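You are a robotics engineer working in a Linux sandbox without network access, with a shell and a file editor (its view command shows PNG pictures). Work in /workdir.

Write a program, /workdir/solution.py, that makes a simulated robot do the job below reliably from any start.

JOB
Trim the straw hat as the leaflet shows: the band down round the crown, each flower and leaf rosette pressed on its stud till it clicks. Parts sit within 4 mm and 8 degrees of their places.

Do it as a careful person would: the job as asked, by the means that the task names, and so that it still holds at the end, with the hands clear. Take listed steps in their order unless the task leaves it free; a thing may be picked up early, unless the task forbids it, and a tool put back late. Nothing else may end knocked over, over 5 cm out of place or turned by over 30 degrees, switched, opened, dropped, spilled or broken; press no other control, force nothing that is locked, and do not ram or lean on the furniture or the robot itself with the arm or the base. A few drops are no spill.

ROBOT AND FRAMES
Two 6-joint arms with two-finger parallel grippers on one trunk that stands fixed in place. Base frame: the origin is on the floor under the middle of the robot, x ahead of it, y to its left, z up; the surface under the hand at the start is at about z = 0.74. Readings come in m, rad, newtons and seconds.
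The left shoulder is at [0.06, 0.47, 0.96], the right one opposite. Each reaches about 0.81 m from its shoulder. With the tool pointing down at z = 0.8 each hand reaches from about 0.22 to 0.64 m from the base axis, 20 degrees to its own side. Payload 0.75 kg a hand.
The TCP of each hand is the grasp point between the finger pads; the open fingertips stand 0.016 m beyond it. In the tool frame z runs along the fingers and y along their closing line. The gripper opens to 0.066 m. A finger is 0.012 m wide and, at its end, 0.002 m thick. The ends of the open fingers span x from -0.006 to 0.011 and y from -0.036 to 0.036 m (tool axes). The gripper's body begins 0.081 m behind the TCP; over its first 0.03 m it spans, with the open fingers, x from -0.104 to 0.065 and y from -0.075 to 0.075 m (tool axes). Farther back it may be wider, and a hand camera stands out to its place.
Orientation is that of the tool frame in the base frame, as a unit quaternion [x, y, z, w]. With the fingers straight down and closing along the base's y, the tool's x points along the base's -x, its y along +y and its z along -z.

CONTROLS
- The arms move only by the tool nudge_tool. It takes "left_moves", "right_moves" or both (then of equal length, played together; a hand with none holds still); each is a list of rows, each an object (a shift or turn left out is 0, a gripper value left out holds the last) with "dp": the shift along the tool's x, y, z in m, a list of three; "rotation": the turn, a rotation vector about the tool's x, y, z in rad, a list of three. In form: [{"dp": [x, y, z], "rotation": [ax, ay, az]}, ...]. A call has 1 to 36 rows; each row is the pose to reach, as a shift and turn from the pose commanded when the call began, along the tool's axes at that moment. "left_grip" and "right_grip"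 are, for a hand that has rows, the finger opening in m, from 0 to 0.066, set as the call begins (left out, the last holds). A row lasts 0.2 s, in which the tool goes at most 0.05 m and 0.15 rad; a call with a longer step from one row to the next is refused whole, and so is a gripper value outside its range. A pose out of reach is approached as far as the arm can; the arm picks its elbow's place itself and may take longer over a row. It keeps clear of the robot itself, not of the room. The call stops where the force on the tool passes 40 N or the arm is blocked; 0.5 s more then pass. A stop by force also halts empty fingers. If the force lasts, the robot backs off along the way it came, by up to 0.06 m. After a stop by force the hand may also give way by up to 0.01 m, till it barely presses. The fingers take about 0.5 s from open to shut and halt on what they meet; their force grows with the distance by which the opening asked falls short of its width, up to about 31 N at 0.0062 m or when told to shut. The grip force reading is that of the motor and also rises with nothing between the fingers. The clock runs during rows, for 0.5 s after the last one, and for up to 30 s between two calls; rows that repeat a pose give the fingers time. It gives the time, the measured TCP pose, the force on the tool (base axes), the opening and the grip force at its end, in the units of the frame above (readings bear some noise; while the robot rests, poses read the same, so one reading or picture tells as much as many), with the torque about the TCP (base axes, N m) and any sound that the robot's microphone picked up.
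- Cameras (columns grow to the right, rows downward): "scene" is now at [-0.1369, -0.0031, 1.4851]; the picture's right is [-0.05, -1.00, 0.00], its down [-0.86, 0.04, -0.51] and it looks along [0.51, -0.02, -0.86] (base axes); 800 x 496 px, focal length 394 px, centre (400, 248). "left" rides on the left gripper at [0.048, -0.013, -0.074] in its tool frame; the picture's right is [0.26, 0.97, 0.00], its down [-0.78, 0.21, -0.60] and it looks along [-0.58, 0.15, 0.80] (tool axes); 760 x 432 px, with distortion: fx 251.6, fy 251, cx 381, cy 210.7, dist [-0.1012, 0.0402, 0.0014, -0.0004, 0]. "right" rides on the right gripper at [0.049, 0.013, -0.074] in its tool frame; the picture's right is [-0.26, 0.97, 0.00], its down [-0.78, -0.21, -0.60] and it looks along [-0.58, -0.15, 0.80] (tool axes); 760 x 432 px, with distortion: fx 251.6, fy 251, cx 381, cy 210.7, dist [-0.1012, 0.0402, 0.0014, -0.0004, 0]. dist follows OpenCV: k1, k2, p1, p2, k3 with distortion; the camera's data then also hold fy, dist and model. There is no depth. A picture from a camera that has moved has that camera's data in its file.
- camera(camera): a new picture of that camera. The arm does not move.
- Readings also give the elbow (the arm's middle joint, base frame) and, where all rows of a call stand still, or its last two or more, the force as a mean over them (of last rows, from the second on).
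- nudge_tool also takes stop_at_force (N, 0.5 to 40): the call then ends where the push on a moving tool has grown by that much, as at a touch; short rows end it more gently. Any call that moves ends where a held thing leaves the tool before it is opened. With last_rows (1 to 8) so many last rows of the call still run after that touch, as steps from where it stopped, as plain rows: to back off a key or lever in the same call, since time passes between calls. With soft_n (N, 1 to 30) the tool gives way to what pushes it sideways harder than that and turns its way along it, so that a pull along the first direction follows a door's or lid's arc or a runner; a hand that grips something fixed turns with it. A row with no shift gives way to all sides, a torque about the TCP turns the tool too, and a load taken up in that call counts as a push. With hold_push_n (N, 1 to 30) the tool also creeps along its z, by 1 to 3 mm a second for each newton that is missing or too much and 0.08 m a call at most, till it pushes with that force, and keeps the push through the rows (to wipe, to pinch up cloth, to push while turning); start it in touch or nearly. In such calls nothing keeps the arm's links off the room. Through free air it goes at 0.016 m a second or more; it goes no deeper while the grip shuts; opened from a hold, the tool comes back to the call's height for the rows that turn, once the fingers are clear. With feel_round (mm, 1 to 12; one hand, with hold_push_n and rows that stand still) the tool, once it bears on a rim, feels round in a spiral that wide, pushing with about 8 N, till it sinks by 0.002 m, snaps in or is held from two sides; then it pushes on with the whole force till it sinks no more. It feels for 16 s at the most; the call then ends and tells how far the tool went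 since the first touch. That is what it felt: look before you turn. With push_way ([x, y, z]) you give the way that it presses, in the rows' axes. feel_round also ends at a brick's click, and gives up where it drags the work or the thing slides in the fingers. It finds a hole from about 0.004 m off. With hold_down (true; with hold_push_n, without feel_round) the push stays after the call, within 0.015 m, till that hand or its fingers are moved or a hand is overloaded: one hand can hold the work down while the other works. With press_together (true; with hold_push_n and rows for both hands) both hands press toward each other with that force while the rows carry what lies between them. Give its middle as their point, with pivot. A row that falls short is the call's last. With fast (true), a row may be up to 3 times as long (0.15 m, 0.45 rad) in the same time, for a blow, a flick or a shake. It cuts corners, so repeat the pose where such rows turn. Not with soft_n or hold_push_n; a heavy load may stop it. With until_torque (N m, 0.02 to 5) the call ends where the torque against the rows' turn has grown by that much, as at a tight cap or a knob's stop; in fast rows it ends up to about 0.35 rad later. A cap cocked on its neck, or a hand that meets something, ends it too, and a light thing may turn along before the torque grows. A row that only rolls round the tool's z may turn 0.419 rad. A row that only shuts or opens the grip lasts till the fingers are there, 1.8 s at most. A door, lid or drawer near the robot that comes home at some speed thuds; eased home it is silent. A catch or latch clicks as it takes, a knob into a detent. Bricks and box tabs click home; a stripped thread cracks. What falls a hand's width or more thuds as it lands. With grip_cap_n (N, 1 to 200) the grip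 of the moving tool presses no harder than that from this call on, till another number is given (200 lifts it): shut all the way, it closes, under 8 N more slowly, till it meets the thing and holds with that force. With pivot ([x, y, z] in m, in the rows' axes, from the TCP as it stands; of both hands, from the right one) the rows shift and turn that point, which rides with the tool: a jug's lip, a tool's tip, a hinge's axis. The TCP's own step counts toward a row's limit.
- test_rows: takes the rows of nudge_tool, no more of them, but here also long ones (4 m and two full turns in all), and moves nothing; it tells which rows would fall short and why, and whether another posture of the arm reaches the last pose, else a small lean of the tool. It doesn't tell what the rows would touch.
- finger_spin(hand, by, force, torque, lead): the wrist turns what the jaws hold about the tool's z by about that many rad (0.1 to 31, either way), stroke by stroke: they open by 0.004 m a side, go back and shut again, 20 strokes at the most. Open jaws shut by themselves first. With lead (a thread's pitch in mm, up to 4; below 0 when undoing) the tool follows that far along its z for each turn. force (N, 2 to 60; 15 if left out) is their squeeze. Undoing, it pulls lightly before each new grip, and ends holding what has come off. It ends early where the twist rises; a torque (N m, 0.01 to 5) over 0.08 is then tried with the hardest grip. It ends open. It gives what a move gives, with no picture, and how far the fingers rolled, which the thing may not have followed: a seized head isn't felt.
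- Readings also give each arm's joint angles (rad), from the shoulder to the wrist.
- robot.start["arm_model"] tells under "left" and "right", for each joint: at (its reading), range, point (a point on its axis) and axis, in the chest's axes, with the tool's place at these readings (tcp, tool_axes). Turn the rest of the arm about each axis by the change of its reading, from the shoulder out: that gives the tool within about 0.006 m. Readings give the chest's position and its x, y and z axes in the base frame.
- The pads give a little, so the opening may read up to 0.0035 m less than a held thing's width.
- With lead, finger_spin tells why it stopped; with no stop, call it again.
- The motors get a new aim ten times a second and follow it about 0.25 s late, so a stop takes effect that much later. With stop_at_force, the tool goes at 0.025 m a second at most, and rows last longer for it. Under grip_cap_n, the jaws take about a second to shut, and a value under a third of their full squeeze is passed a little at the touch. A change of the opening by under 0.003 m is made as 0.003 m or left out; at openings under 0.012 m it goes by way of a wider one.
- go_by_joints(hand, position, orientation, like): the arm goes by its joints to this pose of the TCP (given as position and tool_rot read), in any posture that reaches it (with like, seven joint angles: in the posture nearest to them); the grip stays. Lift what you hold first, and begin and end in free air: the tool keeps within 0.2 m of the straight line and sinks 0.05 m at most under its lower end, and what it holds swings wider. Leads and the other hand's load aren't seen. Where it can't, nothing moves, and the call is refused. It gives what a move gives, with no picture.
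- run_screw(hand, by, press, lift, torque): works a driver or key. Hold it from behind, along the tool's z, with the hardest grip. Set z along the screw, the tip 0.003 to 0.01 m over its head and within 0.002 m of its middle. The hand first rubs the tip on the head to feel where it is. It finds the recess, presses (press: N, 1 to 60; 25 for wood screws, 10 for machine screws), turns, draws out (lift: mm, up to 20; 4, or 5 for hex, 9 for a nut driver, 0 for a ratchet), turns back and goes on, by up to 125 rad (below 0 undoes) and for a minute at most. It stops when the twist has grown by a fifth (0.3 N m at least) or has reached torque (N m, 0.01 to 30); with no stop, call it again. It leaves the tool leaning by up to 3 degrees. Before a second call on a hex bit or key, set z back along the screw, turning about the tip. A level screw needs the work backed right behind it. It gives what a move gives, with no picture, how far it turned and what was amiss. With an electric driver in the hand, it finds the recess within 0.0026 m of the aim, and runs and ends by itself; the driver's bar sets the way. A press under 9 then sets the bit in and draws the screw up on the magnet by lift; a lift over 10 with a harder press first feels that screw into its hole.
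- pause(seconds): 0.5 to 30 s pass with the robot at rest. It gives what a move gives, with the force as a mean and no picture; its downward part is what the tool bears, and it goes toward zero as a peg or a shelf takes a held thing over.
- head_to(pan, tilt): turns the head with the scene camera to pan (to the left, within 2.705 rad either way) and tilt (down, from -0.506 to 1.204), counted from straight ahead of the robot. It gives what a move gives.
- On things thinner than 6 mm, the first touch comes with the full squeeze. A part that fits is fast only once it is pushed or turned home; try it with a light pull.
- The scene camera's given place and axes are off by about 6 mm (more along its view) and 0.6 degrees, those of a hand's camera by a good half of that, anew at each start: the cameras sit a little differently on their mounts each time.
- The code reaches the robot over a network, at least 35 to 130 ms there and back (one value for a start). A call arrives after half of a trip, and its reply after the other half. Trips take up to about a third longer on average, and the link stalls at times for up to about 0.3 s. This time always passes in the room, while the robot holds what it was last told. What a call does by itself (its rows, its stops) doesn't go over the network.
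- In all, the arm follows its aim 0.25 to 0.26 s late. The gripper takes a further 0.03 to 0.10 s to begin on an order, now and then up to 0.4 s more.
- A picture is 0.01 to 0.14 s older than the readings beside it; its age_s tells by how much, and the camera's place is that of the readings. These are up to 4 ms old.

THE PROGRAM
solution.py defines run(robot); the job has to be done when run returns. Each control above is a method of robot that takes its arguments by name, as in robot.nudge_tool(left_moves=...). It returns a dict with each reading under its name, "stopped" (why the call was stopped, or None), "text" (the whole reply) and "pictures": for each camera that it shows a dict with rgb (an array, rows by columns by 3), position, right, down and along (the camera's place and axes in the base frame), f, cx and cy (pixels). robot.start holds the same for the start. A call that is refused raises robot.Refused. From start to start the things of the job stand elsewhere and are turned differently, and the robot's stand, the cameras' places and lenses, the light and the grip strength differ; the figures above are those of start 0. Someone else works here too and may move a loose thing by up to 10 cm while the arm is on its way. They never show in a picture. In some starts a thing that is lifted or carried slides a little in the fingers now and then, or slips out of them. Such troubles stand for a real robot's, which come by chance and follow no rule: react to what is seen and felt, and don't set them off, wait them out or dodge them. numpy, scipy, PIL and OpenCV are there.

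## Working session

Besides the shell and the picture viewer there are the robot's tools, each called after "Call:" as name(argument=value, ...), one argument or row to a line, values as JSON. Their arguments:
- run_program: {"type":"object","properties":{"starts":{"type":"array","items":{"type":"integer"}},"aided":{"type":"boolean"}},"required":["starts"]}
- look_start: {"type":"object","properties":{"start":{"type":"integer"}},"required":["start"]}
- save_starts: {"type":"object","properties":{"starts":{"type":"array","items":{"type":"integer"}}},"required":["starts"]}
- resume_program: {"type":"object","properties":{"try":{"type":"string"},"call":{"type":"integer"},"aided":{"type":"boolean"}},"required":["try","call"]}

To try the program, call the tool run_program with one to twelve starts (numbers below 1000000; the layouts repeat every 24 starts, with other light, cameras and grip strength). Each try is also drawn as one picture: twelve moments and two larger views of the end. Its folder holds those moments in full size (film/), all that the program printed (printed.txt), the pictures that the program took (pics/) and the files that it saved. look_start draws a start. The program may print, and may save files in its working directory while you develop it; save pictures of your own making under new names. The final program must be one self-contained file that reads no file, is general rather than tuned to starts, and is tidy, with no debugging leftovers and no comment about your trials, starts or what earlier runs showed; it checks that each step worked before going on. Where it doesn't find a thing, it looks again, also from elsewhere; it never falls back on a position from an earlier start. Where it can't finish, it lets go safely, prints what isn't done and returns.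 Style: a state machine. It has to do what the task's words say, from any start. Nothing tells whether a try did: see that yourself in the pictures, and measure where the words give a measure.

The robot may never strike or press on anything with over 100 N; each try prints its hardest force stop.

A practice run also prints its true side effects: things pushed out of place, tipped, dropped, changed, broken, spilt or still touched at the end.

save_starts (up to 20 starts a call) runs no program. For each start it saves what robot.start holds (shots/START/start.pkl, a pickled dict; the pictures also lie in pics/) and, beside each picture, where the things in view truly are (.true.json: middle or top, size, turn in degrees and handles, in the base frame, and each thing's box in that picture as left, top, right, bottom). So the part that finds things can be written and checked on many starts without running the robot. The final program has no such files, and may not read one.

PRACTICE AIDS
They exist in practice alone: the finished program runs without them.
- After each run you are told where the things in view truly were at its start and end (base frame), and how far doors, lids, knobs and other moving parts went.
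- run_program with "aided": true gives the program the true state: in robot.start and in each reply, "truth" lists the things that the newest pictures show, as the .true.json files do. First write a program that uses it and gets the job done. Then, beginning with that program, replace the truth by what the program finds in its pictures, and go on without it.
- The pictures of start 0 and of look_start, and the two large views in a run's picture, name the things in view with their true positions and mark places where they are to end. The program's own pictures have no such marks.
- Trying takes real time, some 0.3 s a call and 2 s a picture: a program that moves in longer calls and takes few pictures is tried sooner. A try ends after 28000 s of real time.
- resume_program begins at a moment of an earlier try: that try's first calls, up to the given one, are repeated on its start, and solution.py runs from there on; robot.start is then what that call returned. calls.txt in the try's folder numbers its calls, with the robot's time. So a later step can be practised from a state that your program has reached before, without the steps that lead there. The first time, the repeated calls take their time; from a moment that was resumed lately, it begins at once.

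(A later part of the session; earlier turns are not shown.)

```bash
cd /workdir/dev; cat src/c_arm.py
```

```text
# ---------------------------------------------------------------- the arms

JOINTS = [0, 1, 3, 4, 5, 6]
# Expected errors of an arm's model: joint zeros, shift of its base, shift and turn of its
# tool, tilt of its base.
MODEL_DOUBT = np.r_[np.radians([1.2, 1.0, 1.0, 3, 3, 4]), [0.007, 0.007, 0.003], [0.0008] * 3,
                    [0.004] * 3, [0.011] * 2]
STIFFNESS = np.array([250.0, 300.0, 250.0, 70.0, 80.0, 30.0])   # N m per rad
CREEP_STEP = np.array([0.001, 0.001, 0.0015, 0.003, 0.003, 0.01])   # rad per row
SHOULDER, WRIST = np.array([0, 1, 0, 0, 0, 0]), np.array([0, 0, 0, 1, 1, 0])
TRAVEL_HEIGHT, WIDE_OPEN = 0.135, 0.066


class Chain:
    """An arm's kinematics as its readings tell them."""

    def __init__(self, start, hand):
        model, chest = start["arm_model"][hand], np.array(start["chest position"])
        self.rest = np.array(model["at"])[JOINTS]
        self.limits = np.array(model["range"])[JOINTS]
        self.points = np.array(model["point"])[JOINTS] + chest
        self.ways = unit(np.array(model["axis"])[JOINTS])
        self.tcp = np.array(model["tcp"]) + chest
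        self.axes = orthonormal(np.array(model["tool_axes"]).T)
        self.shoulder = self.points[1]
        self.hand_length = (self.tcp - self.points[4]) @ self.axes[:, 2]

    def forward(self, angles):
        """The tool's place, axes and Jacobian."""
        turn, shift, points, ways = np.eye(3), np.zeros(3), [], []
        for point, way, step in zip(self.points, self.ways,
                                    expm(self.ways * (angles - self.rest)[:, None])):
            points.append(turn @ point + shift)
            ways.append(turn @ way)
            shift = shift + turn @ (point - step @ point)
            turn = turn @ step
        place, ways = turn @ self.tcp + shift, np.array(ways)
        return place, turn @ self.axes, np.vstack([np.cross(ways, place - np.array(points)).T, ways.T])

    def inverse(self, place, axes, angles):
        """The joint angles for a pose, near the given ones; None where it is out of reach."""
        angles = np.array(angles, float)
        for _ in range(40):
            at, turned, jacobian = self.forward(angles)
            error = np.r_[place - at, logm(axes @ turned.T)]
            if np.abs(error).max() < 1e-6:
                return angles
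            step = np.linalg.solve(jacobian.T @ jacobian + 1e-6 * np.eye(6), jacobian.T @ error)
            angles += step * min(1.0, 0.4 / np.abs(step).max())
            angles[2] = max(angles[2], 0.03)
        return None

    def corrected(self, angles, errors):
        """The tool's true pose at these readings, and how it changes with the model's errors."""
        place, axes, jacobian = self.forward(angles + errors[:6])
        tilt = expm(np.r_[errors[15:], 0.0])
        place, axes = tilt @ (place - self.shoulder), tilt @ axes
        slope = np.zeros((6, 17))
        slope[:, :6], slope[:3, 6:9], slope[:3, 9:12], slope[3:, 12:15] = jacobian, np.eye(3), axes, axes
        slope[:, 15:] = np.c_[np.cross(np.eye(3)[:2], place), np.eye(3)[:2]].T
        return place + self.shoulder + errors[6:9] + axes @ errors[9:12], axes @ expm(errors[12:15]), slope

    def readings_for(self, place, axes, errors, near):
        """The joint readings at which the tool truly has this pose; None out of reach."""
        axes = axes @ expm(-errors[12:15])
        untilt = expm(np.r_[-errors[15:], 0.0])
        place = untilt @ (place - self.shoulder - errors[6:9] - axes @ errors[9:12]) + self.shoulder
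        angles = self.inverse(place, untilt @ axes, near + errors[:6])
        return None if angles is None else angles - errors[:6]

    def lag(self, angles):
        """How far each joint sags from its command, and how far friction holds it back."""
        _, axes, jacobian = self.forward(angles)
        lever = -(jacobian[2] + np.cross(jacobian[3:].T, -0.1 * axes[:, 2])[:, 2])
        sag = lever * np.radians([0.0, 2.4, 1.1, 4.0, 4.0, 0.0])
        friction = np.radians([0.2, 0.15, 0.35, 0.15, 0.15, 0.1])
        friction[1] += np.radians(1.45) * abs(lever[1])
        return sag, friction


class Arm:
    """One arm with its gripper and camera. Poses given to it and by it are true ones."""

    def __init__(self, robot, hand):
        self.robot, self.hand = robot, hand
        self.side = 1 if hand == "left" else -1
        self.chain = Chain(robot.start, hand)
        self.errors = np.zeros(len(MODEL_DOUBT))
        self.clicks = 0
        self.take(robot.start)
        self.command = self.angles - self.chain.lag(self.angles)[0]
        self.extra_sag = np.zeros(6)
        self.adrift = True
        self.mount = self.given_mount = self.gains = None

    # ---- readings

    def take(self, reply):
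        def reading(name):
            return np.array(reply[f"{self.hand}_{name}"], float)
        self.reply = reply
        self.listen(reply)
        self.read_pose = reading("position"), Rotation.from_quat(reading("tool_rot")).as_matrix()
        self.angles = reading("joint angles")[JOINTS]
        self.gap, self.force = float(reading("finger_gap")), reading("force")
        place, axes, jacobian = self.chain.forward(self.angles)
        weights = np.repeat([1 / 0.0002, 1 / 0.0008], 3)
        error = np.r_[self.read_pose[0] - place, logm(self.read_pose[1] @ axes.T)] * weights
        slope = jacobian * weights[:, None]
        self.angles += np.linalg.solve(slope.T @ slope + np.eye(6) / 0.0008 ** 2, slope.T @ error)

    def listen(self, reply):
        self.clicks += "snap" in reply.get("text", "")

    def pose(self):
        return self.chain.corrected(self.angles, self.errors)[:2]

    def locate(self, point):
        """Where a point of the tool frame is."""
        place, axes = self.pose()
        return place + axes @ point

    def slope(self, point):
        """How a point of the tool frame moves with each joint."""
        _, axes, jacobian = self.chain.forward(self.angles + self.errors[:6])
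        return jacobian[:3] + np.cross(jacobian[3:].T, axes @ point).T

    def angles_for(self, place, axes, near=None):
        return self.chain.readings_for(place, axes, self.errors, self.angles if near is None else near)

    def posture(self, place, axes):
        """The joint angles for a pose with the elbow up and the wrist bent; None if there are none."""
        wrist = place - self.chain.hand_length * axes[:, 2] - self.chain.shoulder
        if np.linalg.norm(wrist) > 0.615:
            return None
        swing = bearing(wrist)
        guess = np.array([swing, 0.6, 1.1, 0.0, 1.3, wrap(swing - bearing(-axes[:, 0]))])
        guess[[0, 5]] *= -self.side
        angles = self.angles_for(place, axes, guess)
        if angles is None or angles[2] < 0.25 or angles[4] < 0.2 or abs(angles[3]) > 2.0:
            return None
        angles[5] = wrap(angles[5])
        low, high = self.chain.limits.T
        return angles if np.all((angles > low + 0.07) & (angles < high - 0.07)) else None

    # ---- moving

    def send(self, commands, grip=None, **options):
        """Plays commands, given as joint angles, as rows. Tells whether they all ran."""
        steps, previous = [], self.command
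        for command in commands:
            (start, frame, _), (end, axes, _) = self.chain.forward(previous), self.chain.forward(command)
            count = int(1 + max(np.linalg.norm(end - start) / 0.04, np.linalg.norm(logm(frame.T @ axes)) / 0.125))
            steps += [previous + (command - previous) * (n + 1) / count for n in range(count)]
            previous = command
        if grip is not None:
            options[f"{self.hand}_grip"] = float(np.clip(grip, 0.0, WIDE_OPEN))
        for first in range(0, len(steps), 36):
            origin, frame, _ = self.chain.forward(self.command)
            poses = [self.chain.forward(step) for step in steps[first:first + 36]]
            options[f"{self.hand}_moves"] = [
                {"dp": (frame.T @ (place - origin)).tolist(), "rotation": logm(frame.T @ axes).tolist()}
                for place, axes, _ in poses]
            self.take(self.robot.nudge_tool(**options))
            self.command = steps[first:first + 36][-1]
            if self.reply["stopped"] or np.abs(self.play()[0]).max() > 0.2:
                self.command, self.adrift = self.angles, True
                return False
        return True

    def anchor(self):
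        """Makes sure of the commanded pose, which rows count from, by naming it in full."""
        self.extra_sag[:] = 0.0
        command = self.led(self.angles, np.zeros(6))
        place, axes, _ = self.chain.forward(command)
        self.take(self.robot.go_by_joints(hand=self.hand, position=place.tolist(),
                                          orientation=Rotation.from_matrix(axes).as_quat().tolist(),
                                          like=np.insert(self.angles, 2, 0.0).tolist()))
        self.command, self.adrift = command, False

    def led(self, angles, way):
        """The command that brings the joints to these angles when they move this way (-1 to 1)."""
        sag, friction = self.chain.lag(angles)
        return angles - sag - self.extra_sag + way * friction

    def swing(self, target, grip=None):
        """Turns all joints evenly to these angles."""
        count = int(2 + np.max(np.abs(target - self.angles) / [0.06, 0.06, 0.08, 0.14, 0.12, 0.2]))
        shares = (1 - np.cos(np.pi * np.arange(1, count + 1) / count)) / 2
        way = 0.6 * np.clip((target - self.angles) / 0.02, -1, 1)
        commands = [self.led(self.angles + (target - self.angles) * share, way) for share in shares]
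        return self.send(commands + commands[-1:], grip)

    def follow(self, poses, grip=None, **options):
        """Goes through poses that lie close together, leading each joint by its sag and friction."""
        angles, commands = self.angles, []
        for place, axes in poses:
            previous, angles = angles, self.angles_for(place, axes, angles)
            if angles is None:
                return False
            commands.append(self.led(angles, 0.9 * np.clip((angles - previous) / 0.001, -1, 1)))
        return self.send(commands + commands[-1:], grip, **options)

    def move(self, place, axes=None, grip=None, step=0.02, **options):
        """Goes along the straight line to a pose and slows down near it."""
        origin, frame = self.pose()
        turn = np.zeros(3) if axes is None else logm(frame.T @ axes)
        count = int(2 + 1.5 * max(np.linalg.norm(place - origin) / step, np.linalg.norm(turn) / 0.1))
        shares = np.sin(np.pi / 2 * np.arange(1, count + 1) / count)
        return self.follow([(origin + (place - origin) * share, frame @ expm(turn * share))
                            for share in shares], grip, **options)

    def play(self):
        """How far each joint's command leads it, and how far it must lead to turn it."""
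        sag, friction = self.chain.lag(self.angles)
        return self.command + sag + self.extra_sag - self.angles, friction

    def creep(self, change, free=True):
        """Turns joints slowly by a little, after taking up the play of their friction.

        In free air it learns from the joints that turned how far they sag.
        """
        before, way = self.angles, np.sign(change)
        lead, friction = self.play()
        start = self.command + way * np.clip(0.7 * friction - lead * way, 0, None)
        count = int(1 + min(np.max(np.abs(change) / CREEP_STEP), 20))
        commands = [start + change * n / count for n in range(1, count + 1)]
        done = self.send(commands + commands[-1:])
        if done and free and abs(self.force[2]) < 8:
            turned = (self.angles - before) * way > 0.0005
            excess = turned * np.clip(self.play()[0] - way * friction, -0.006, 0.006)
            self.extra_sag = np.clip(self.extra_sag - 0.3 * excess, -0.012, 0.012)
        return done

    def relax(self):
        """Takes the push out of the joints where they stand."""
        command = self.led(self.angles, np.zeros(6))
        count = int(1 + min(np.max(np.abs(command - self.command)) / 0.02, 6))
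        return self.send([self.command + (command - self.command) * n / count for n in range(1, count + 1)])

    def settle(self, place, axes, tolerance=0.0012):
        """Works the tool onto a pose nearby, against the joints' friction, unless it meets something."""
        target = self.angles_for(place, axes)
        for _ in range(6):
            at, turned = self.pose()
            there = np.linalg.norm(place - at) < tolerance and np.linalg.norm(logm(axes @ turned.T)) < 0.015
            if there or target is None or self.force[2] > 13:
                break
            change = np.clip(target - self.angles, -10 * CREEP_STEP, 10 * CREEP_STEP)
            if not self.creep(np.where(np.abs(change) > CREEP_STEP * 0.8, change, 0.0)):
                break
        if self.force[2] > 13:
            self.relax()

    def grip(self, opening, rows=4):
        return self.send([self.command] * rows, opening)

    # ---- seeing

    def find_mount(self):
        """Measures how the camera sits on the gripper, and its colour cast, over the bare table."""
        fits = []
        for x, y in ((0.35, 0.42), (0.42, 0.34), (0.3, 0.3), (0.45, 0.45), (0.36, 0.22)):
            self.travel(above([x, self.side * y], 0.23), FINGERS_DOWN, grip=WIDE_OPEN)
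            view = View(self.robot.camera(camera=self.hand)["pictures"][self.hand])
            place, axes = self.read_pose
            self.gains = colour_gains(view)
            self.given_mount = View(view.picture, axes.T @ view.axes, axes.T @ (view.place - place))
            fits.append(fit_camera_mount(self.given_mount, self.gap))
            self.mount, share = max(fits, key=lambda fit: fit[1])
            if share > 0.85:
                break
        require(share > 0.6, f"the {self.hand} camera does not show its fingers clearly")

    def look(self):
        reply = self.robot.camera(camera=self.hand)
        self.listen(reply)
        picture = reply["pictures"][self.hand]
        given = View(picture)
        axes = given.axes @ self.given_mount.axes.T
        angles = self.chain.inverse(given.place - axes @ self.given_mount.place, axes, self.angles)
        if angles is not None:
            self.angles = angles
        return self.view(dict(picture, rgb=picture["rgb"] * self.gains, arm=self, angles=self.angles,
                              fingers=finger_mask(self.mount, self.gap)))

    def view(self, picture):
        """One of this arm's pictures, placed by the model as it is now."""
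        place, axes, _ = self.chain.corrected(picture["angles"], self.errors)
        return View(picture, axes @ self.mount.axes, place + axes @ self.mount.place)

    # ---- going places

    def rise(self):
        if self.pose()[0][2] < TABLE + TRAVEL_HEIGHT - 0.015:
            self.move(above(self.pose()[0], TRAVEL_HEIGHT))

    def travel(self, place, axes, grip=None):
        """Goes up, across and down to a pose, drawn in on the way to pass what stands far out."""
        self.rise()
        if self.adrift:
            self.anchor()
        target = self.posture(above(place, max(TRAVEL_HEIGHT, place[2] - TABLE)), axes)
        require(target is not None, "a pose is out of reach")
        middle, turned, _ = self.chain.forward((self.angles + target) / 2)
        outward = (middle - self.chain.shoulder) * [1, 1, 0]
        stops = [target]
        if abs(target[0] - self.angles[0]) > 0.2 and np.linalg.norm(outward) > 0.5:
            height = max(TRAVEL_HEIGHT + 0.02, middle[2] - TABLE)
            stops.insert(0, self.posture(above(self.chain.shoulder + 0.48 * unit(outward), height),
                                         tool_axes(bearing(-turned[:, 0]))))
        require(all(self.swing(stop, grip) for stop in stops if stop is not None) and self.move(place, axes),
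                f"the {self.hand} arm was stopped on its way")

    def park(self):
        place = np.array([0.35, self.side * 0.5, TABLE + 0.23])
        if np.linalg.norm(self.pose()[0] - place) > 0.05 or self.adrift:
            self.travel(place, FINGERS_DOWN, grip=WIDE_OPEN)

    # ---- touching

    def wrist_turns(self, point, target):
        """The turns of shoulder, forearm and wrist that bring a point of the tool to a target."""
        change = np.zeros(6)
        change[[1, 3, 4]] = np.linalg.solve(self.slope(point)[:, [1, 3, 4]], target - self.locate(point))
        return change

    def aim(self, point, target):
        """Sets the wrist so that the shoulder alone will carry a point of the tool through a target."""
        for _ in range(6):
            change = self.wrist_turns(point, target) * WRIST
            change[np.linalg.norm(self.slope(point), axis=0) * np.abs(change) < 0.0003] = 0.0
            if np.linalg.norm(self.slope(point) @ change) < 0.0007:
                break
            self.creep(0.85 * change)

    def push(self, point):
        """The force with which the shoulder bears down on a point of the tool, beyond its friction."""
        lever = -self.slope(point)[2, 1]
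        lead, friction = self.play()
        return (lead[1] * np.sign(lever) - friction[1]) * STIFFNESS[1] / abs(lever)

    def touch_down(self, point, target, depth):
        """Takes a point of the tool through a target below it and on down, until it rests on something."""
        clicks = self.clicks
        self.creep(self.wrist_turns(point, target + 0.007 * UP))
        self.creep(self.wrist_turns(point, target + 0.0035 * UP))
        self.aim(point, target)
        for _ in range(int(8 + depth / 0.001)):
            at = self.locate(point)
            change = self.wrist_turns(point, at - 0.0015 * UP) * SHOULDER
            if at[2] < target[2] - 0.002:
                change += 0.7 * self.wrist_turns(point, above(target, at[2] - TABLE)) * WRIST
            if (not self.creep(change, free=False) or self.push(point) > 4.5 or self.clicks > clicks
                    or self.locate(point)[2] < target[2] - depth):
                break

    def press(self, point, force):
        """Bears down on a point of the tool, by up to this force, until something clicks."""
        clicks = self.clicks
        for _ in range(int(force / 2.0)):
            change = self.slope(point).T @ (-2.0 * UP) / STIFFNESS
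            if (not self.send([self.command + change * share for share in (0.5, 1, 1)])
                    or self.clicks > clicks or np.linalg.norm(self.force) > 34):
                break


Sighting = namedtuple("Sighting", "arm angles offset axes weight")


def sighting(view, hat, doubt, free_studs=()):
    """The pose of a hand camera, counted from the hat's middle, as the hat shows it; or None."""
    fit = fit_hat(view, hat, doubt, free_studs)
    if fit is None:
        return None
    placed, information = fit
    noise = np.diag(np.repeat([0.0003, 0.0015], 3) ** 2)
    return Sighting(view.picture["arm"], view.picture["angles"], placed.place - above(hat, 0.0), placed.axes,
                    np.linalg.inv(np.linalg.inv(information + np.eye(6)) + noise))


def calibrate(arms, sightings, hat):
    """Refits the arms' models and the hat's middle to the sightings. Gives those that agree."""
    size = len(MODEL_DOUBT)
    prior = np.diag(1 / np.r_[MODEL_DOUBT, MODEL_DOUBT, 1.0, 1.0] ** 2)
    for limit in (np.inf, 400, 40, 40):
        curvature, pull, agreeing = prior.copy(), -prior @ np.r_[arms[0].errors, arms[1].errors, 0, 0], []
        for seen in sightings:
            arm, first = seen.arm, size * arms.index(seen.arm)
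            place, axes, own = arm.chain.corrected(seen.angles, arm.errors)
            lever = axes @ arm.mount.place
            own[:3] += np.cross(own[3:].T, lever).T
            slope = np.zeros((6, 2 * size + 2))
            slope[:, first:first + size], slope[:2, -2:] = own, -np.eye(2)
            error = np.r_[above(hat, 0.0) + seen.offset - place - lever, logm(seen.axes @ (axes @ arm.mount.axes).T)]
            misfit = error @ seen.weight @ error / limit
            agreeing += [seen] * bool(misfit < 1)
            curvature += slope.T @ seen.weight @ slope / (1 + misfit ** 2)
            pull += slope.T @ seen.weight @ error / (1 + misfit ** 2)
        change = np.linalg.solve(curvature, pull)
        for arm, part in zip(arms, change[:-2].reshape(2, size)):
            arm.errors = arm.errors + part
        hat[:2] += change[-2:]
    return agreeing
```

```bash
cd /workdir/dev; cat src/d_plan.py; cat src/x_debug.py
```

```text
# ---------------------------------------------------------------- choosing poses

def gripper_points(gap):
    """Points over the fingers, the gripper's body and its camera, in the tool frame."""
    points = []
    for back in np.linspace(0.0, 0.096, 13):
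        for x in np.linspace(-0.0015 - 0.36 * back, 0.0085 + 0.21 * back, 3):
            points += [[x, side * (gap / 2 + out), 0.016 - back]
                       for side in (-1, 1) for out in (0.0, 0.002 + 0.4 * back)]
    for xs, half_width, zs in (((-0.035, 0.028), 0.075, (-0.081, -0.11)),          # rail
                               ((0.04, 0.065), 0.03, (-0.068, -0.09)),             # camera
                               ((-0.104, -0.07, -0.04), 0.045, (-0.095, -0.14)),   # box
                               ((-0.03, 0.03), 0.035, (-0.14, -0.19))):            # wrist
        points += [[x, y, z] for x in xs for y in np.linspace(-half_width, half_width, 5) for z in zs]
    return np.array(points)


def ease(angles):
    """A posture's merit: 0 at best, less near full stretch, a straight wrist or the end of the roll."""
    return -np.sum(np.clip([(0.8 - angles[2]) / 0.55, (0.7 - angles[4]) / 0.45,
                            (abs(angles[5]) - 2.4) / 0.55], 0, None) ** 2)


Stance = namedtuple("Stance", "arm place axes merit")
Righting = namedtuple("Righting", "grasp opening landing lowest")   # lowest: what lands first, in the tool frame


def best_stance(arm, point, spots, yaws, lean, gap, clearance):
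    """The best pose that puts a point of the tool on a spot, or None.

    The yaws come in order of liking, with one spot for each or one for all.
    """
    body, best = gripper_points(gap), None
    for rank, (spot, yaw) in enumerate(zip(np.broadcast_to(spots, (len(yaws), 3)), yaws)):
        handicap = 0.5 * rank / len(yaws)
        if best is not None and best.merit > -handicap:
            break
        axes = tool_axes(yaw, lean)
        place = spot - axes @ point
        room = clearance(place + body @ axes.T)
        angles = arm.posture(place, axes) if room > 0 else None
        if angles is not None and arm.posture(above(place, TRAVEL_HEIGHT), axes) is not None:
            merit = ease(angles) + 2 * (min(room, 0.008) / 0.008 - 1) - handicap
            if best is None or merit > best.merit:
                best = Stance(arm, place, axes, merit)
    return best


def merit_of(*stances):
    return sum(-np.inf if stance is None else stance.merit for stance in stances)


def best_of(stances):
    return max(stances, key=merit_of, default=None)


def fan(middle, half, step=np.radians(10)):
    """Directions round a middle one, nearest first."""
    count = int(half / step + 1e-6)
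    return middle + step * np.array(sorted(range(-count, count + 1), key=abs))


FINGERTIP = np.array([0.0035, 0.0, 0.0165])
BAND_GRIP = 0.008   # how far above the middle of the band's wall the fingertips hold it
STUD_LEANS = (0.42, 0.55, 0.32)   # at these the camera sees under a held flower
LEANS = STUD_LEANS + (0.68, 0.15, 0.8, 0.0)


def foot_in_hand(lean):
    """Where the underside of a well held flower is in the tool frame."""
    return np.array([0.0035, 0.0, 0.010]) - tool_axes(0.0, lean).T @ (0.012 * UP)


def towed(hat, index, shift):
    """The hat's poses while one of its pins is drawn along a straight line: it trails behind."""
    pin, direction, poses = stud_point(hat, index), hat[2] + index * STUD_STEP, []
    for _ in range(16):
        pin = pin + shift / 16
        direction += np.cross(heading(direction), shift / 16)[2] / 0.23
        poses.append(np.r_[(pin - STUD_CIRCLE * heading(direction))[:2], direction - index * STUD_STEP])
    return np.array(poses)


class Table:
    """What is known of the things on the table, and where the hands can stand among them."""

    def __init__(self):
        self.hat = self.leaflet = None
        self.flowers = []

    def note(self, view):
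        """Takes in the flowers that a view shows, and gives them."""
        found = [flower for flower in find_flowers(view, self.hat)
                 if flower.spot[0] > 0.1 and self.off_leaflet(flower.spot[None]) > 0]
        for flower in found:
            same = [known for known in self.flowers if apart(known.spot, flower.spot) < 0.025]
            if all(flower.doubt < 1.2 * known.doubt for known in same):
                self.forget(flower.spot)
                self.flowers.append(flower)
        return found

    def forget(self, spot):
        self.flowers = [known for known in self.flowers if apart(known.spot, spot) >= 0.025]

    def find_again(self, flower, views):
        """What these views show of a known flower, near where it was."""
        self.forget(flower.spot)
        return [seen for view in views for seen in self.note(view)
                if seen.kind is flower.kind and apart(seen.spot, flower.spot) < 0.035]

    def flower_on(self, index):
        """The flower that stands on a stud, or None."""
        stud = stud_point(self.hat, index)
        return next((flower for flower in self.flowers if apart(flower.spot, stud) < 0.008), None)

    def off_leaflet(self, points):
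        if self.leaflet is None:
            return np.inf
        offset, height = points[:, :2] - self.leaflet[:2], points[:, 2] - TABLE
        back, side = offset @ heading(self.leaflet[2])[:2], offset @ heading(self.leaflet[2] + np.pi / 2)[:2]
        return np.max([np.abs(side) - LEAFLET_WIDTH / 2 - 0.01, LEAFLET_SLANT * height - back,
                       height - LEAFLET_HEIGHT], 0).min()

    def clearance(self, but=None):
        """A function that tells how far points stay from all things, but for a flower at this spot."""
        posts = np.array([[*self.hat[:2], BRIM_RADIUS, -0.004], [*self.hat[:2], CROWN_RADIUS, CROWN_HEIGHT - 0.004],
                          [*self.hat[:2], BAND_RADIUS + 0.001, BRIM_HEIGHT + BAND_HEIGHT]]
                         + [[*flower.spot[:2], flower.kind.width / 2, flower.spot[2] - TABLE + flower.kind.height]
                            for flower in self.flowers if but is None or apart(flower.spot, but) > 0.02])

        def clearance(points):
            height = points[:, 2] - TABLE
            beside = apart(points[:, None], posts) - posts[:, 2]
            return min(np.maximum(beside, height[:, None] - posts[:, 3]).min(), self.off_leaflet(points),
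                       np.maximum(points[:, 0] - STAND_EDGE, height - STAND_HEIGHT).min() - 0.01,
                       points[:, 1].min() - SIDE_WALL)
        return clearance

    def hat_views(self, arm):
        """Poses from which a hand sees the hat, from different sides and at different leans."""
        home = bearing(arm.chain.shoulder[:2] - self.hat[:2])
        for aside, radius, height, lean in ((0, 0.16, 0.17, 0.05), (50, 0.17, 0.12, 0.45), (-30, 0.18, 0.12, 0.3),
                                            (-60, 0.15, 0.125, 0.1), (25, 0.13, 0.125, 0.0), (-50, 0.17, 0.115, 0.45),
                                            (0, 0.2, 0.115, 0.2), (-15, 0.15, 0.115, 0.35), (75, 0.15, 0.125, 0.2)):
            outward = home - arm.side * np.radians(aside)
            stance = best_stance(arm, np.zeros(3), above(self.hat, height) + radius * heading(outward),
                                 fan(outward + np.pi, 0.55), lean, WIDE_OPEN, self.clearance())
            if stance is not None:
                yield stance

    def far_views(self, arm):
        """Poses from which a hand sees the part of the brim that lies behind the crown."""
        for outward in arm.side * np.radians([60, 20, -10]):
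            stance = best_of(best_stance(arm, np.array([-0.03, 0.0, 0.115]), stud_point([*self.hat[:2], outward], 0),
                                         fan(outward - arm.side * np.pi / 2, 0.5), lean, WIDE_OPEN, self.clearance())
                             for lean in (0.2, 0.5))
            if stance is not None:
                yield stance

    def flower_stance(self, arm, kind, spot, lean, point=None):
        """The pose for taking a flower up from a spot, or for setting it down there."""
        return best_stance(arm, foot_in_hand(lean) if point is None else point, spot,
                           fan(bearing(spot - arm.chain.shoulder), np.pi), lean, kind.width + 0.012,
                           self.clearance(spot))

    def flower_views(self, arm, spot):
        """Poses from which a hand sees a flower from different sides."""
        for turn in (0.0, 1.2, 2.4, -2.4, -1.2):
            yaws = fan(bearing(spot - arm.chain.shoulder) + turn, 0.35)
            stance = best_of(best_stance(arm, np.zeros(3), spot + 0.09 * UP, yaws, lean, WIDE_OPEN, self.clearance())
                             for lean in (0.3, 0.0, -0.3, 0.6))
            if stance is not None:
                yield stance

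    def free_spots(self, spots, but):
        """Those of the spots that no flower stands near, but for the one at this place."""
        others = [flower for flower in self.flowers if apart(flower.spot, but) > 0.02]
        return [spot for spot in spots if all(np.linalg.norm(flower.spot - spot) > 0.055 for flower in others)]

    def crown_stance(self, arm, flower, lean, point=None):
        """The pose for setting a flower down on the crown, where either hand can take it."""
        spots = [above(self.hat, CROWN_HEIGHT) + 0.04 * heading(np.pi - arm.side * angle)
                 for angle in (0.0, 0.8, -0.8, 1.7, -1.7)]
        stances = (self.flower_stance(arm, flower.kind, spot, lean, point)
                   for spot in self.free_spots(spots, flower.spot))
        return next((stance for stance in stances if stance is not None), None)

    def righting(self, arms, kind, lie):
        """How to tip a toppled flower toward upright, or None.

        One on its side is taken by its head, one upside down by its foot. Where the hand
        has no room to tip it, it is only carried to a free spot.
        """
        inverted = lie.tilt > SIDE_TILT
        point, spot, opening = ((np.array([0.0035, 0.0, 0.012]), lie.middle + WIDEST * UP, 0.034) if inverted
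                                else (np.array([0.002, 0.0, 0.006]), lie.middle, kind.width + 0.016))
        clearance, grasps = self.clearance(spot), []
        for arm, way, lean in product(arms, (1, -1, 0), np.arange(-0.75, 0.9, 0.1)):
            yaws = fan(lie.toward + (way < 0) * np.pi, 0.18 if way and not inverted else np.pi)
            grasp = best_stance(arm, point, spot, yaws, lean, opening, clearance)
            end = np.clip(lean + way * lie.tilt, -0.7, 0.9)
            if grasp is not None:
                grasps.append((grasp.merit + 4 * abs(end - lean) - 0.5 * max(abs(lean), abs(end)), grasp, end))
        shape = lie.middle + flower_rings(kind) @ tilted(lie.tilt, lie.toward).T
        for _, grasp, end in sorted(grasps, key=lambda choice: -choice[0])[:12]:
            arm, held = grasp.arm, (shape.reshape(-1, 3) - grasp.place) @ grasp.axes
            lowest = held[(held @ tool_axes(0.0, end)[2]).argmin()]
            spots = [above([x, arm.side * y], 0.0) for y in (0.3, 0.24, 0.36) for x in (0.42, 0.36, 0.48)]
            landing = best_of(best_stance(arm, lowest, goal, fan(bearing(end * (goal - arm.chain.shoulder)), 1.6),
                                          end, kind.width + 0.012, clearance)
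                              for goal in self.free_spots(spots, above(spot, 0.0))
                              if apart(goal, self.hat) > BRIM_RADIUS + 0.06)
            if landing is not None:
                return Righting(grasp, opening, landing, lowest)
        return None

    def stud_stance(self, arm, index, lean, point=None):
        """The pose for pressing a flower onto a stud."""
        stud = stud_point(self.hat, index, SEAT_HEIGHT)
        return best_stance(arm, foot_in_hand(lean) if point is None else point, stud,
                           fan(bearing(self.hat[:2] - stud[:2]), 1.25), lean, KIND_ON[index].width + 0.005,
                           self.clearance(stud))

    def band_stance(self, arm, band, lean):
        """The pose for holding the band by its wall, with its middle on the side that the camera sees."""
        outwards = fan(bearing(arm.chain.shoulder - band[:3]), np.pi)
        spots = [band_point(band, outward, BAND_GRIP) for outward in outwards]
        return best_stance(arm, FINGERTIP, spots, outwards + arm.side * np.pi / 2, lean, 0.03, self.clearance())

    def rim_stance(self, arm, band):
        """The pose for setting the shut fingers on the band's upper rim, near its highest point."""
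        outwards = fan(bearing([-band[4], band[3]]), 2.0)
        spots = [band_point(band, outward, BAND_HEIGHT / 2 + 0.003) + 0.003 * heading(outward) for outward in outwards]
        return best_stance(arm, FINGERTIP, spots, outwards + np.pi, 0.5, 0.0, self.clearance())

    def top_stance(self, arm, index, lean):
        """The pose for setting the shut fingers on the flower on a stud."""
        top = stud_point(self.hat, index, SEAT_HEIGHT + KIND_ON[index].height)
        return best_stance(arm, FINGERTIP, top, fan(bearing(top - arm.chain.shoulder), np.pi), lean, 0.0,
                           self.clearance(top))

    def pin_stance(self, arm, hat, index, height):
        """The pose for holding a stud's pin."""
        axes = tool_axes(hat[2] + index * STUD_STEP + np.pi)
        place = stud_point(hat, index, height) - axes @ FINGERTIP
        angles = arm.posture(place, axes)
        return None if angles is None else Stance(arm, place, axes, ease(angles))

    def best_stroke(self, arms, free_studs):
        """The pull on a pin that best brings the hat round to face the robot: (arm, stud, path) or None."""
        def cost(hat):
            return (np.sum(((hat[:2] - [0.45, -0.01]) / [0.03, 0.06]) ** 2) + (wrap(hat[2] - np.pi) / 0.3) ** 2
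                    + sum(0.16 < apart(flower.spot, self.hat) and apart(flower.spot, hat) < 0.162
                          for flower in self.flowers))

        strokes = [(index, towed(self.hat, index, length * heading(way)))
                   for index in free_studs for way in np.arange(12) * np.pi / 6 for length in (0.03, 0.06, 0.1)]
        brim = np.array([above(BRIM_RADIUS * heading(angle), 0.0) for angle in np.arange(24) * np.pi / 12])
        body, clearance = gripper_points(0.024), self.clearance()
        for index, path in sorted(strokes, key=lambda stroke: cost(stroke[1][-1])):
            if cost(path[-1]) > cost(self.hat) - 0.2:
                break
            if path[-1, 0] < min(self.hat[0], 0.37) or self.off_leaflet(brim + [*path[-1, :2], 0]) < 0.01:
                continue
            for arm in arms:
                stances = [self.pin_stance(arm, hat, index, height)
                           for hat, height in ((self.hat, 0.007), (path[-1], 0.007), (self.hat, 0.12), (path[-1], 0.12))]
                if merit_of(*stances) > -2.0 and clearance(stances[0].place + body @ stances[0].axes.T) > 0:
                    end = stances[1].place + body @ stances[1].axes.T
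                    if stances[1].place[0] > STAND_EDGE + 0.07 and self.off_leaflet(end) > 0.01:
                        return arm, index, path
        return None


import pickle, time, traceback, zlib
np.set_printoptions(precision=1, suppress=True, linewidth=220)
LOG = []; TRUTH = {}; OUT = open('out.txt', 'w'); JOB = []
NAMES = {'red hat rose': RED, 'pink hat rose': PINK, 'white blossom': WHITE, 'blue anemone': BLUE, 'leaf rosette': LEAF}
def say(*a): _print(*a, file=OUT, flush=True)
_print = print
def print(*a): say('!!!!', *a); _print(*a)
class Proxy:
    def __init__(s, r): s.r = r; s.start = r.start; s.Refused = r.Refused; s.t = 0; s.calls = 0; s.truth = r.start.get('truth') or []; s.note(s.truth)
    def note(s, T):
        for t in T:
            if t['name'] in ('straw hat', 'blue hat band') or (t['name'] == 'leaflet' and abs(t['centre'][1]) < 0.4): TRUTH[t['name']] = t
    def __getattr__(s, n):
        def call(**k):
            s.calls += 1; rep = getattr(s.r, n)(**k); s.t = rep.get('t', s.t)
            if n == 'camera': s.truth = rep.get('truth') or []; s.note(s.truth)
            else:
                extra = [l for l in rep['text'].split('\n') if l and not l.startswith(('t:', 'left_', 'right_', 'chest', 'head', 'stops so far', 'heard: snap', 'left joints', 'right joints'))]
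                if extra or rep['stopped']: say('      ..', s.calls, n, rep['stopped'], [e[:150] for e in extra], np.array(rep['left_force']), np.array(rep['right_force']))
            return rep
        return call
def near_truth(arm, at, kind=None):
    c = [t for t in arm.robot.truth if t['name'] in NAMES and (kind is None or NAMES[t['name']] is kind)]
    return min(c, key=lambda t: np.linalg.norm(np.array(t['centre']) - at)) if c else None
_look = Arm.look
def look(self):
    v = _look(self); p, R = self.pose()
    pic = {k: x for k, x in v.picture.items() if k not in ('arm', 'rgb', 'fingers')}
    pic['png'] = cv2.imencode('.webp', v.rgb.round().clip(0, 255).astype(np.uint8), [cv2.IMWRITE_WEBP_QUALITY, 101])[1]
    LOG.append(dict(tag=JOB[0].tag, h=self.hand, picture=pic, axes=v.axes, place=v.place, p=p, R=R, gap=self.gap, truth=self.robot.truth, mount=(self.mount.axes, self.mount.place), hat=None if JOB[0].table.hat is None else JOB[0].table.hat.copy(), foot=JOB[0].foot, call=self.robot.calls))
    return v
Arm.look = look
def wrap_state(name):
    f = getattr(Job, name)
    def g(self):
        self.tag = name
        if name != 'choose': say(f't={self.robot.t:.0f} call={self.robot.calls} pic={len(LOG)}', name, *(([self.move.arm.hand, self.move.flower.kind.name, self.move.flower.spot * 1000, 'lean', self.move.lean, 'stud', self.move.stud, 'merit %.1f' % self.move.merit]) if name == 'fetch_flower' else []))
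        r = f(self); T = self.table
        if name in ('calibrate_arms', 'survey', 'turn_hat', 'inspect'):
            h = TRUTH.get('straw hat'); say('   hat', T.hat[:2] * 1000, np.degrees(T.hat[2]).round(1) % 360, 'true', h and (h['centre'][:2], (h['yaw'] - 90) % 360))
        if name in ('calibrate_arms', 'survey'):
            l = TRUTH.get('leaflet'); b = TRUTH.get('blue hat band')
            say('   leaflet', None if T.leaflet is None else T.leaflet * [1000, 1000, 57.3], l and (l['centre'][0] - 0.0965, l['centre'][1], l['yaw'] + 90), 'band', None if self.band is None else self.band * [1e3, 1e3, 1e3, 57, 57], b and b['centre'])
            say('   flowers', len(T.flowers), *[f"{f.kind.name[:3]}{(f.spot * 1000).round().astype(int)}" for f in T.flowers])
        if name == 'examine_flower' and self.lie is not None: say('   lie', self.lie, near_truth(self.arm, self.lie.middle, self.move.flower.kind))
        if name == 'check_band': b = TRUTH.get('blue hat band'); say('   band', self.band_on, None if self.band is None else self.band * [1e3, 1e3, 1e3, 57, 57], b and (b['centre'], b['tilt']))
        return r
    g.__name__ = name; setattr(Job, name, g)
for n in 'prepare calibrate_arms survey choose fetch_band lower_band check_band push_band turn_hat fetch_flower set_down seat_flower press_top inspect put_back recover finish right_flower examine_flower'.split():
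    if hasattr(Job, n): wrap_state(n)
_hold = Job.check_hold
def check_hold(self, view):
    a = self.arm; r = _hold(self, view)
    if self.foot is None: say('   hold none', len(LOG) - 1, a.gap); return r
    p, R = a.pose(); t = near_truth(a, p, self.move.flower.kind)
    free = find_foot(view, a.locate(self.foot), 0.004); W = tool_axes(0, self.move.lean); n = foot_in_hand(self.move.lean)
    say('   hold', len(LOG) - 1, r, 'gap', a.gap, 'foot-nom', W @ (self.foot - n) * 1000, 'free', None if free is None else W @ (R.T @ (free - p) - n) * 1000, 'true', t and (W @ (R.T @ (np.array(t['centre']) - self.move.flower.kind.height / 2 * UP - p) - n) * 1000, t['tilt'])); return r
Job.check_hold = check_hold
_td = Arm.touch_down
def touch_down(self, point, target, depth):
    c = self.clicks; t = self.robot.t; _td(self, point, target, depth); say('   touch', (self.locate(point) - above(target, 0)) * 1000, 'push %.1f' % self.push(point), 'F', self.force, 'click' * (self.clicks - c), 'dt %.0f' % (self.robot.t - t), np.degrees(self.angles).round())
Arm.touch_down = touch_down
_press = Arm.press
def press(self, point, force):
    c = self.clicks; _press(self, point, force); say('   press h %.1f' % ((self.locate(point)[2] - TABLE) * 1000), 'push %.1f' % self.push(point), 'F', self.force, 'click' * (self.clicks - c), self.gap)
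Arm.press = press
_cal = calibrate
def calibrate(arms, sightings, hat):
    r = _cal(arms, sightings, hat)
    if len(sightings) > 9 or len(r) < len(sightings): say('   cal', len(r), len(sightings), hat[:2] * 1000)
    return r
_hb = Job.held_band
def held_band(self, views):
    r = _hb(self, views); b = TRUTH.get('blue hat band'); say('   held band', len(LOG) - 1, r * [1e3, 1e3, 1e3, 57, 57], 'hat', self.table.hat[:2] * 1000, b and (b['centre'], b['tilt'])); return r
Job.held_band = held_band
_bs = Table.best_stroke
def best_stroke(self, *a):
    r = _bs(self, *a); say('   stroke', r and (r[0].hand, r[1], r[2][-1] * [1000, 1000, 57.3])); return r
Table.best_stroke = best_stroke
_rt = Table.righting
def righting(self, *a):
    r = _rt(self, *a)
    def d(s): return (s.arm.hand, s.place * 1000, 'z', s.axes[:, 2] * 100, 'x', s.axes[:, 0] * 100, round(s.merit, 1))
    say('   righting', *(d(r.grasp) + d(r.landing) if r else [None])); return r
Table.righting = righting
def run(robot):
    job = Job(Proxy(robot)); JOB.append(job); job.tag = ''
    try: job.run()
    except Exception: say(traceback.format_exc()); raise
    finally: pickle.dump(LOG, open('log.pkl', 'wb')); say('END t=%.0f' % job.robot.t, dict((getattr(k, 'name', k), v) for k, v in job.tries.items()))
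```

```bash
cd /workdir/dev; sed -n 1,300p src/f_job.py
```

```text
# ---------------------------------------------------------------- the job

Move = namedtuple("Move", "merit arm flower lean stud")   # no stud: onto the crown, to be taken anew


class Job:
    """The state machine. Each state is a method that returns the next one."""

    def __init__(self, robot):
        self.robot = robot
        self.arms = [Arm(robot, "left"), Arm(robot, "right")]
        self.table = Table()
        self.band, self.band_on = None, False
        self.seated, self.tries = set(), Counter()
        self.arm = self.move = None
        self.origin = None   # the pose in which the held thing was taken up
        self.foot = None     # the underside of the held flower, in the tool frame
        self.lie = None      # how the chosen flower rests, once it has been examined
        self.calibrated = False
        self.hat_sure = True   # nothing has turned the hat since its direction was taken

    def run(self):
        state = self.prepare
        while state is not None:
            try:
                state = state()
            except (Trouble, self.robot.Refused) as trouble:
                print(f"{state.__name__}: {trouble}")
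                state = self.recover if state != self.finish and self.may_try("trouble", 60) else None
        self.report()

    def may_try(self, what, limit):
        self.tries[what] += 1
        return self.tries[what] <= limit

    def use(self, arm):
        """Gives the table to one arm; the other waits at the side."""
        self.other(arm).park()
        self.arm = arm
        return arm

    def other(self, arm):
        return self.arms[1 - self.arms.index(arm)]

    def open_studs(self):
        return [stud for stud in KIND_ON if stud not in self.seated]

    # ---- looking

    def look_from(self, arm, place, axes):
        self.use(arm).travel(place, axes, grip=WIDE_OPEN)
        arm.grip(WIDE_OPEN, 1)
        return arm.look()

    def overview(self, arm):
        """Pictures of an arm's side of the table; each new survey takes them from elsewhere."""
        aside = (0.28, 0.2, 0.36)[self.tries["survey"] % 3]
        poses = [(above([x, arm.side * (aside + y)], 0.2), tool_axes(-arm.side * 0.26, lean))
                 for x, y, lean in ((0.22, 0.1, -0.15), (0.25, -0.1, -0.15), (0.36, 0.08, 0.05),
                                    (0.42, -0.08, 0.15), (0.5, 0.03, 0.4))]
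        return [self.look_from(arm, *pose) for pose in poses if arm.posture(*pose) is not None]

    def pictures(self, arm, stances, count=None):
        return [self.look_from(arm, stance.place, stance.axes) for stance in list(stances)[:count]]

    def hat_pictures(self, count):
        return [view for arm in (self.arm, self.other(self.arm))
                for view in self.pictures(arm, self.table.hat_views(arm), count)]

    def read_direction(self, views, expected=None):
        """Takes the hat's direction from views of it, and from a look behind the crown if need be."""
        table = self.table
        direction = hat_direction(views, table.hat[:2], table.flowers, expected)
        for arm in (self.arm, self.other(self.arm)):
            if direction is None:
                views = views + self.pictures(arm, table.far_views(arm))
                direction = hat_direction(views, table.hat[:2], table.flowers, expected)
        require(direction is not None, "the hat's studs were not found")
        table.hat[2] = direction

    def read_hat(self, count):
        """Looks the hat over with both hands, and takes in its pose and the flowers round it."""
        table = self.table
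        views = self.hat_pictures(count)
        middle = locate_hat(views, table.hat)
        require(middle is not None, "the hat was not found")
        table.flowers = [flower for flower in table.flowers
                         if min(apart(flower.spot, middle), apart(flower.spot, table.hat)) > BRIM_RADIUS]
        self.hat_sure &= apart(middle, table.hat) < 0.02
        table.hat[:2] = middle
        for view in views:
            table.note(view)
        self.read_direction(views, table.hat[2] if self.hat_sure else None)
        self.hat_sure = True
        return views

    def take_stock(self, views):
        table = self.table
        table.leaflet, table.flowers = find_leaflet(views, table.hat), []
        for view in views:
            table.note(view)
        if not self.band_on:
            self.note_band(views)

    def note_band(self, views):
        band = self.band = find_band(views, self.table.hat)
        self.band_on = (band is not None and apart(band, self.table.hat) < 0.006
                        and band[2] - TABLE < BAND_HOME + 0.0035 and np.linalg.norm(band[3:]) < 0.06)

    def track_hat(self, views):
        """Takes in where the hat's middle is now. Tells whether it is still about where it was."""
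        middle = locate_hat(views, self.table.hat)
        if middle is None:
            return True
        still = apart(middle, self.table.hat) < 0.012
        self.hat_sure &= still
        self.table.hat[:2] = middle
        return still

    def follow_hat(self, views):
        require(self.track_hat(views), "the hat has moved")

    # ---- taking and letting go

    def take_up(self, place, axes, opening):
        arm = self.arm
        require(arm.move(place + 0.03 * UP, axes, grip=opening, step=0.008) and arm.move(place, axes, step=0.006),
                "the fingers met something on the way down")
        arm.settle(place, axes)
        arm.grip(0.0, 6)
        self.origin = arm.pose()

    def let_go(self, opening=0.0):
        arm = self.arm
        arm.relax()
        arm.grip(max(opening, arm.gap + 0.012), 3)
        self.origin = self.foot = None
        arm.move(arm.pose()[0] + 0.06 * UP, step=0.01)

    def land(self, stance, point):
        """Lowers the held flower until this point of it rests where the stance has it, and lets go."""
        arm, flower = self.arm, self.move.flower
        floor = (stance.place + stance.axes @ point)[2] - TABLE
        arm.move(stance.place + 0.012 * UP, stance.axes, step=0.008)
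        arm.touch_down(point, above(arm.locate(point), floor + 0.002), 0.006)
        self.table.flowers.append(Flower(flower.kind, above(arm.locate(point), floor), 1.0))
        self.let_go(flower.kind.width + 0.012)

    def check_hold(self, view):
        """Makes sure that the flower is still held, and measures where its foot is. Tells if that shows."""
        arm = self.arm
        if arm.gap < 0.01:
            self.origin = None
            raise Trouble(f"the {self.move.flower.kind.name} slipped out")
        known = arm.locate(foot_in_hand(self.move.lean) if self.foot is None else self.foot)
        foot = find_foot(view, known, 0.008)
        if foot is not None:
            sight = unit(known - view.place)
            along = sight * ((foot - known) @ sight)
            if self.foot is not None and np.linalg.norm(foot - known - along) < 0.001:
                foot = foot - along
            place, axes = arm.pose()
            self.foot = axes.T @ (foot - place)
        return foot is not None

    # ---- states: getting to know the table

    def prepare(self):
        for arm in self.arms:
            arm.errors = np.zeros_like(arm.errors)
            self.use(arm).find_mount()
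        return self.calibrate_arms

    def calibrate_arms(self):
        table, sightings, close = self.table, [], []
        wide = [view for arm in self.arms for view in self.overview(arm)]
        middle = spot_hat(wide)
        require(middle is not None, "the hat was not found")
        table.hat = np.r_[middle, 0.0]
        for arm in self.arms[::-1]:
            for number, stance in zip(range(6), table.hat_views(arm)):
                close.append(self.look_from(arm, stance.place, stance.axes))
                seen = sighting(close[-1], table.hat, (0.03, 0.1) if number < 2 else (0.008, 0.03))
                sightings += [seen] * (seen is not None)
                strays = len(sightings) - len(calibrate(self.arms, sightings, table.hat))
                require(strays <= self.tries["calibration"] // 2, "the hat has moved between its pictures")

        def placed(views):
            return [view.picture["arm"].view(view.picture) for view in views]

        self.take_stock(placed(wide + close))
        self.read_direction(placed(close))
        sightings = [sighting(view, table.hat, (0.005, 0.02), list(KIND_ON)) for view in placed(close)]
        agreeing = calibrate(self.arms, [seen for seen in sightings if seen is not None], table.hat)
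        require(len(agreeing) >= len(close) - 2, "the pictures of the hat disagree")
        self.take_stock(placed(wide + close))
        self.calibrated = True
        return self.choose

    def survey(self):
        self.tries["survey"] += 1
        views = [view for arm in self.arms for view in self.overview(arm)]
        self.track_hat(views)
        self.take_stock(views + self.read_hat(3 + self.tries["survey"] % 3))
        return self.choose

    # ---- states: deciding

    def choose(self):
        if not self.band_on:
            if not self.may_try("band", 14):
                return self.finish
            if self.band is None:
                return self.survey
            past_shoulder = rim_height(self.band) < CROWN_SHOULDER - 0.004
            return self.push_band if past_shoulder and apart(self.band, self.table.hat) < 0.012 else self.fetch_band
        studs = [stud for stud in self.open_studs() if self.tries[KIND_ON[stud]] < 18]
        if not studs:
            return self.inspect
        awkward = any(max(merit_of(self.table.stud_stance(arm, stud, lean))
                          for arm in self.arms for lean in STUD_LEANS) < -1.0 for stud in studs)
        if awkward and self.may_try("turn", 20):
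            return self.turn_hat
        kind = KIND_ON[studs[0]]
        self.move, self.lie = self.best_move(kind, [stud for stud in studs if stud in kind.studs]), None
        self.tries[kind] += 2 if self.move is None else 1
        return self.survey if self.move is None else self.fetch_flower

    def best_move(self, kind, studs):
        """Which arm takes which loose flower of a kind where; None if there is none to take."""
        table, moves = self.table, []
        loose = [flower for flower in table.flowers if flower.kind is kind
                 and all(apart(flower.spot, stud_point(table.hat, stud)) > 0.02 for stud in self.seated)]
        seats = {(arm, lean, stud): merit_of(table.stud_stance(arm, stud, lean)) - 2 * abs(lean - STUD_LEANS[0])
                 for arm in self.arms for lean in STUD_LEANS for stud in studs}
        for flower in loose:
            on_crown = flower.spot[2] > TABLE + CROWN_HEIGHT / 2
            for arm in self.arms:
                for lean in LEANS:
                    merit = merit_of(table.flower_stance(arm, kind, flower.spot, lean))
                    if merit > -np.inf:
                        merit += 2 * (apart(flower.spot, table.hat) < BRIM_RADIUS) + 5 * on_crown
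                        moves += [Move(merit + seats.get((arm, lean, stud), -np.inf), arm, flower, lean, stud)
                                  for stud in studs]
                        if not on_crown and table.crown_stance(arm, flower, lean) is not None:
                            detour = 1.2 + abs(lean - STUD_LEANS[0])
                            moves.append(Move(merit + max(seats.values()) - detour, arm, flower, lean, None))
        return max((move for move in moves if move.merit > -np.inf), key=lambda move: move.merit, default=None)

    # ---- states: the band

    def band_over_crown(self):
        return np.r_[above(self.table.hat, CROWN_HEIGHT + 0.05), 0.0, 0.0]

    def fetch_band(self):
        table = self.table
        merit, number, self.band_lean = max(
            (merit_of(*(table.band_stance(arm, band, lean) for band in (self.band, self.band_over_crown()))) - lean,
             number, lean) for number, arm in enumerate(self.arms) for lean in (0.0, 0.3, 0.5))
        if merit < -2.0 and self.may_try("turn for the band", 2) or merit == -np.inf:
            return self.turn_hat
        arm = self.use(self.arms[number])
        for _ in range(3):
            stance = table.band_stance(arm, self.band, self.band_lean)
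            require(stance is not None, "there is no room to take the band")
            view = self.look_from(arm, stance.place + 0.07 * UP, stance.axes)
            table.note(view)
            before = self.band
            self.band = fit_band([view], table.hat, before, [0.012, 0.012, 0.003, 0.03, 0.03])[1]
            require(self.band is not None, "the band is not where it was")
            if apart(before, self.band) < 0.008:
                break
        wall = band_point(self.band, bearing(-arm.side * stance.axes[:, 1]), BAND_GRIP)
        self.take_up(wall - stance.axes @ FINGERTIP, stance.axes, 0.03)
        arm.move(above(self.origin[0], 0.145), stance.axes, step=0.012)
        self.held_band([arm.look()])
        return self.lower_band

    def held_band(self, views):
        """Makes sure that the band is still held, and gives its pose."""
        arm = self.arm
        middle = arm.locate(FINGERTIP + [0.0, arm.side * BAND_RADIUS, 0.0]) - BAND_GRIP * UP
        band = fit_band(views, self.table.hat, np.r_[middle, 0, 0], [0.008, 0.008, 0.006, 0.06, 0.06])[1]
        if band is None:
            self.origin = None
            raise Trouble("the band is not in the fingers")
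        return band

    def lower_band(self):
        """Centres the band over the crown, with the other hand looking on, and lets it slide down."""
        arm, helper, table = self.arm, self.other(self.arm), self.table
        stance = table.band_stance(arm, self.band_over_crown(), self.band_lean)
        require(stance is not None, "the crown is out of reach")
        arm.travel(stance.place, stance.axes)
        lookout = best_stance(helper, np.zeros(3), above(table.hat + [0.0, helper.side * 0.24, 0.0], 0.15),
                              fan(-helper.side * np.pi / 2, 0.5), 0.5, WIDE_OPEN, table.clearance())
        if lookout is not None:
            helper.travel(lookout.place, lookout.axes)
```

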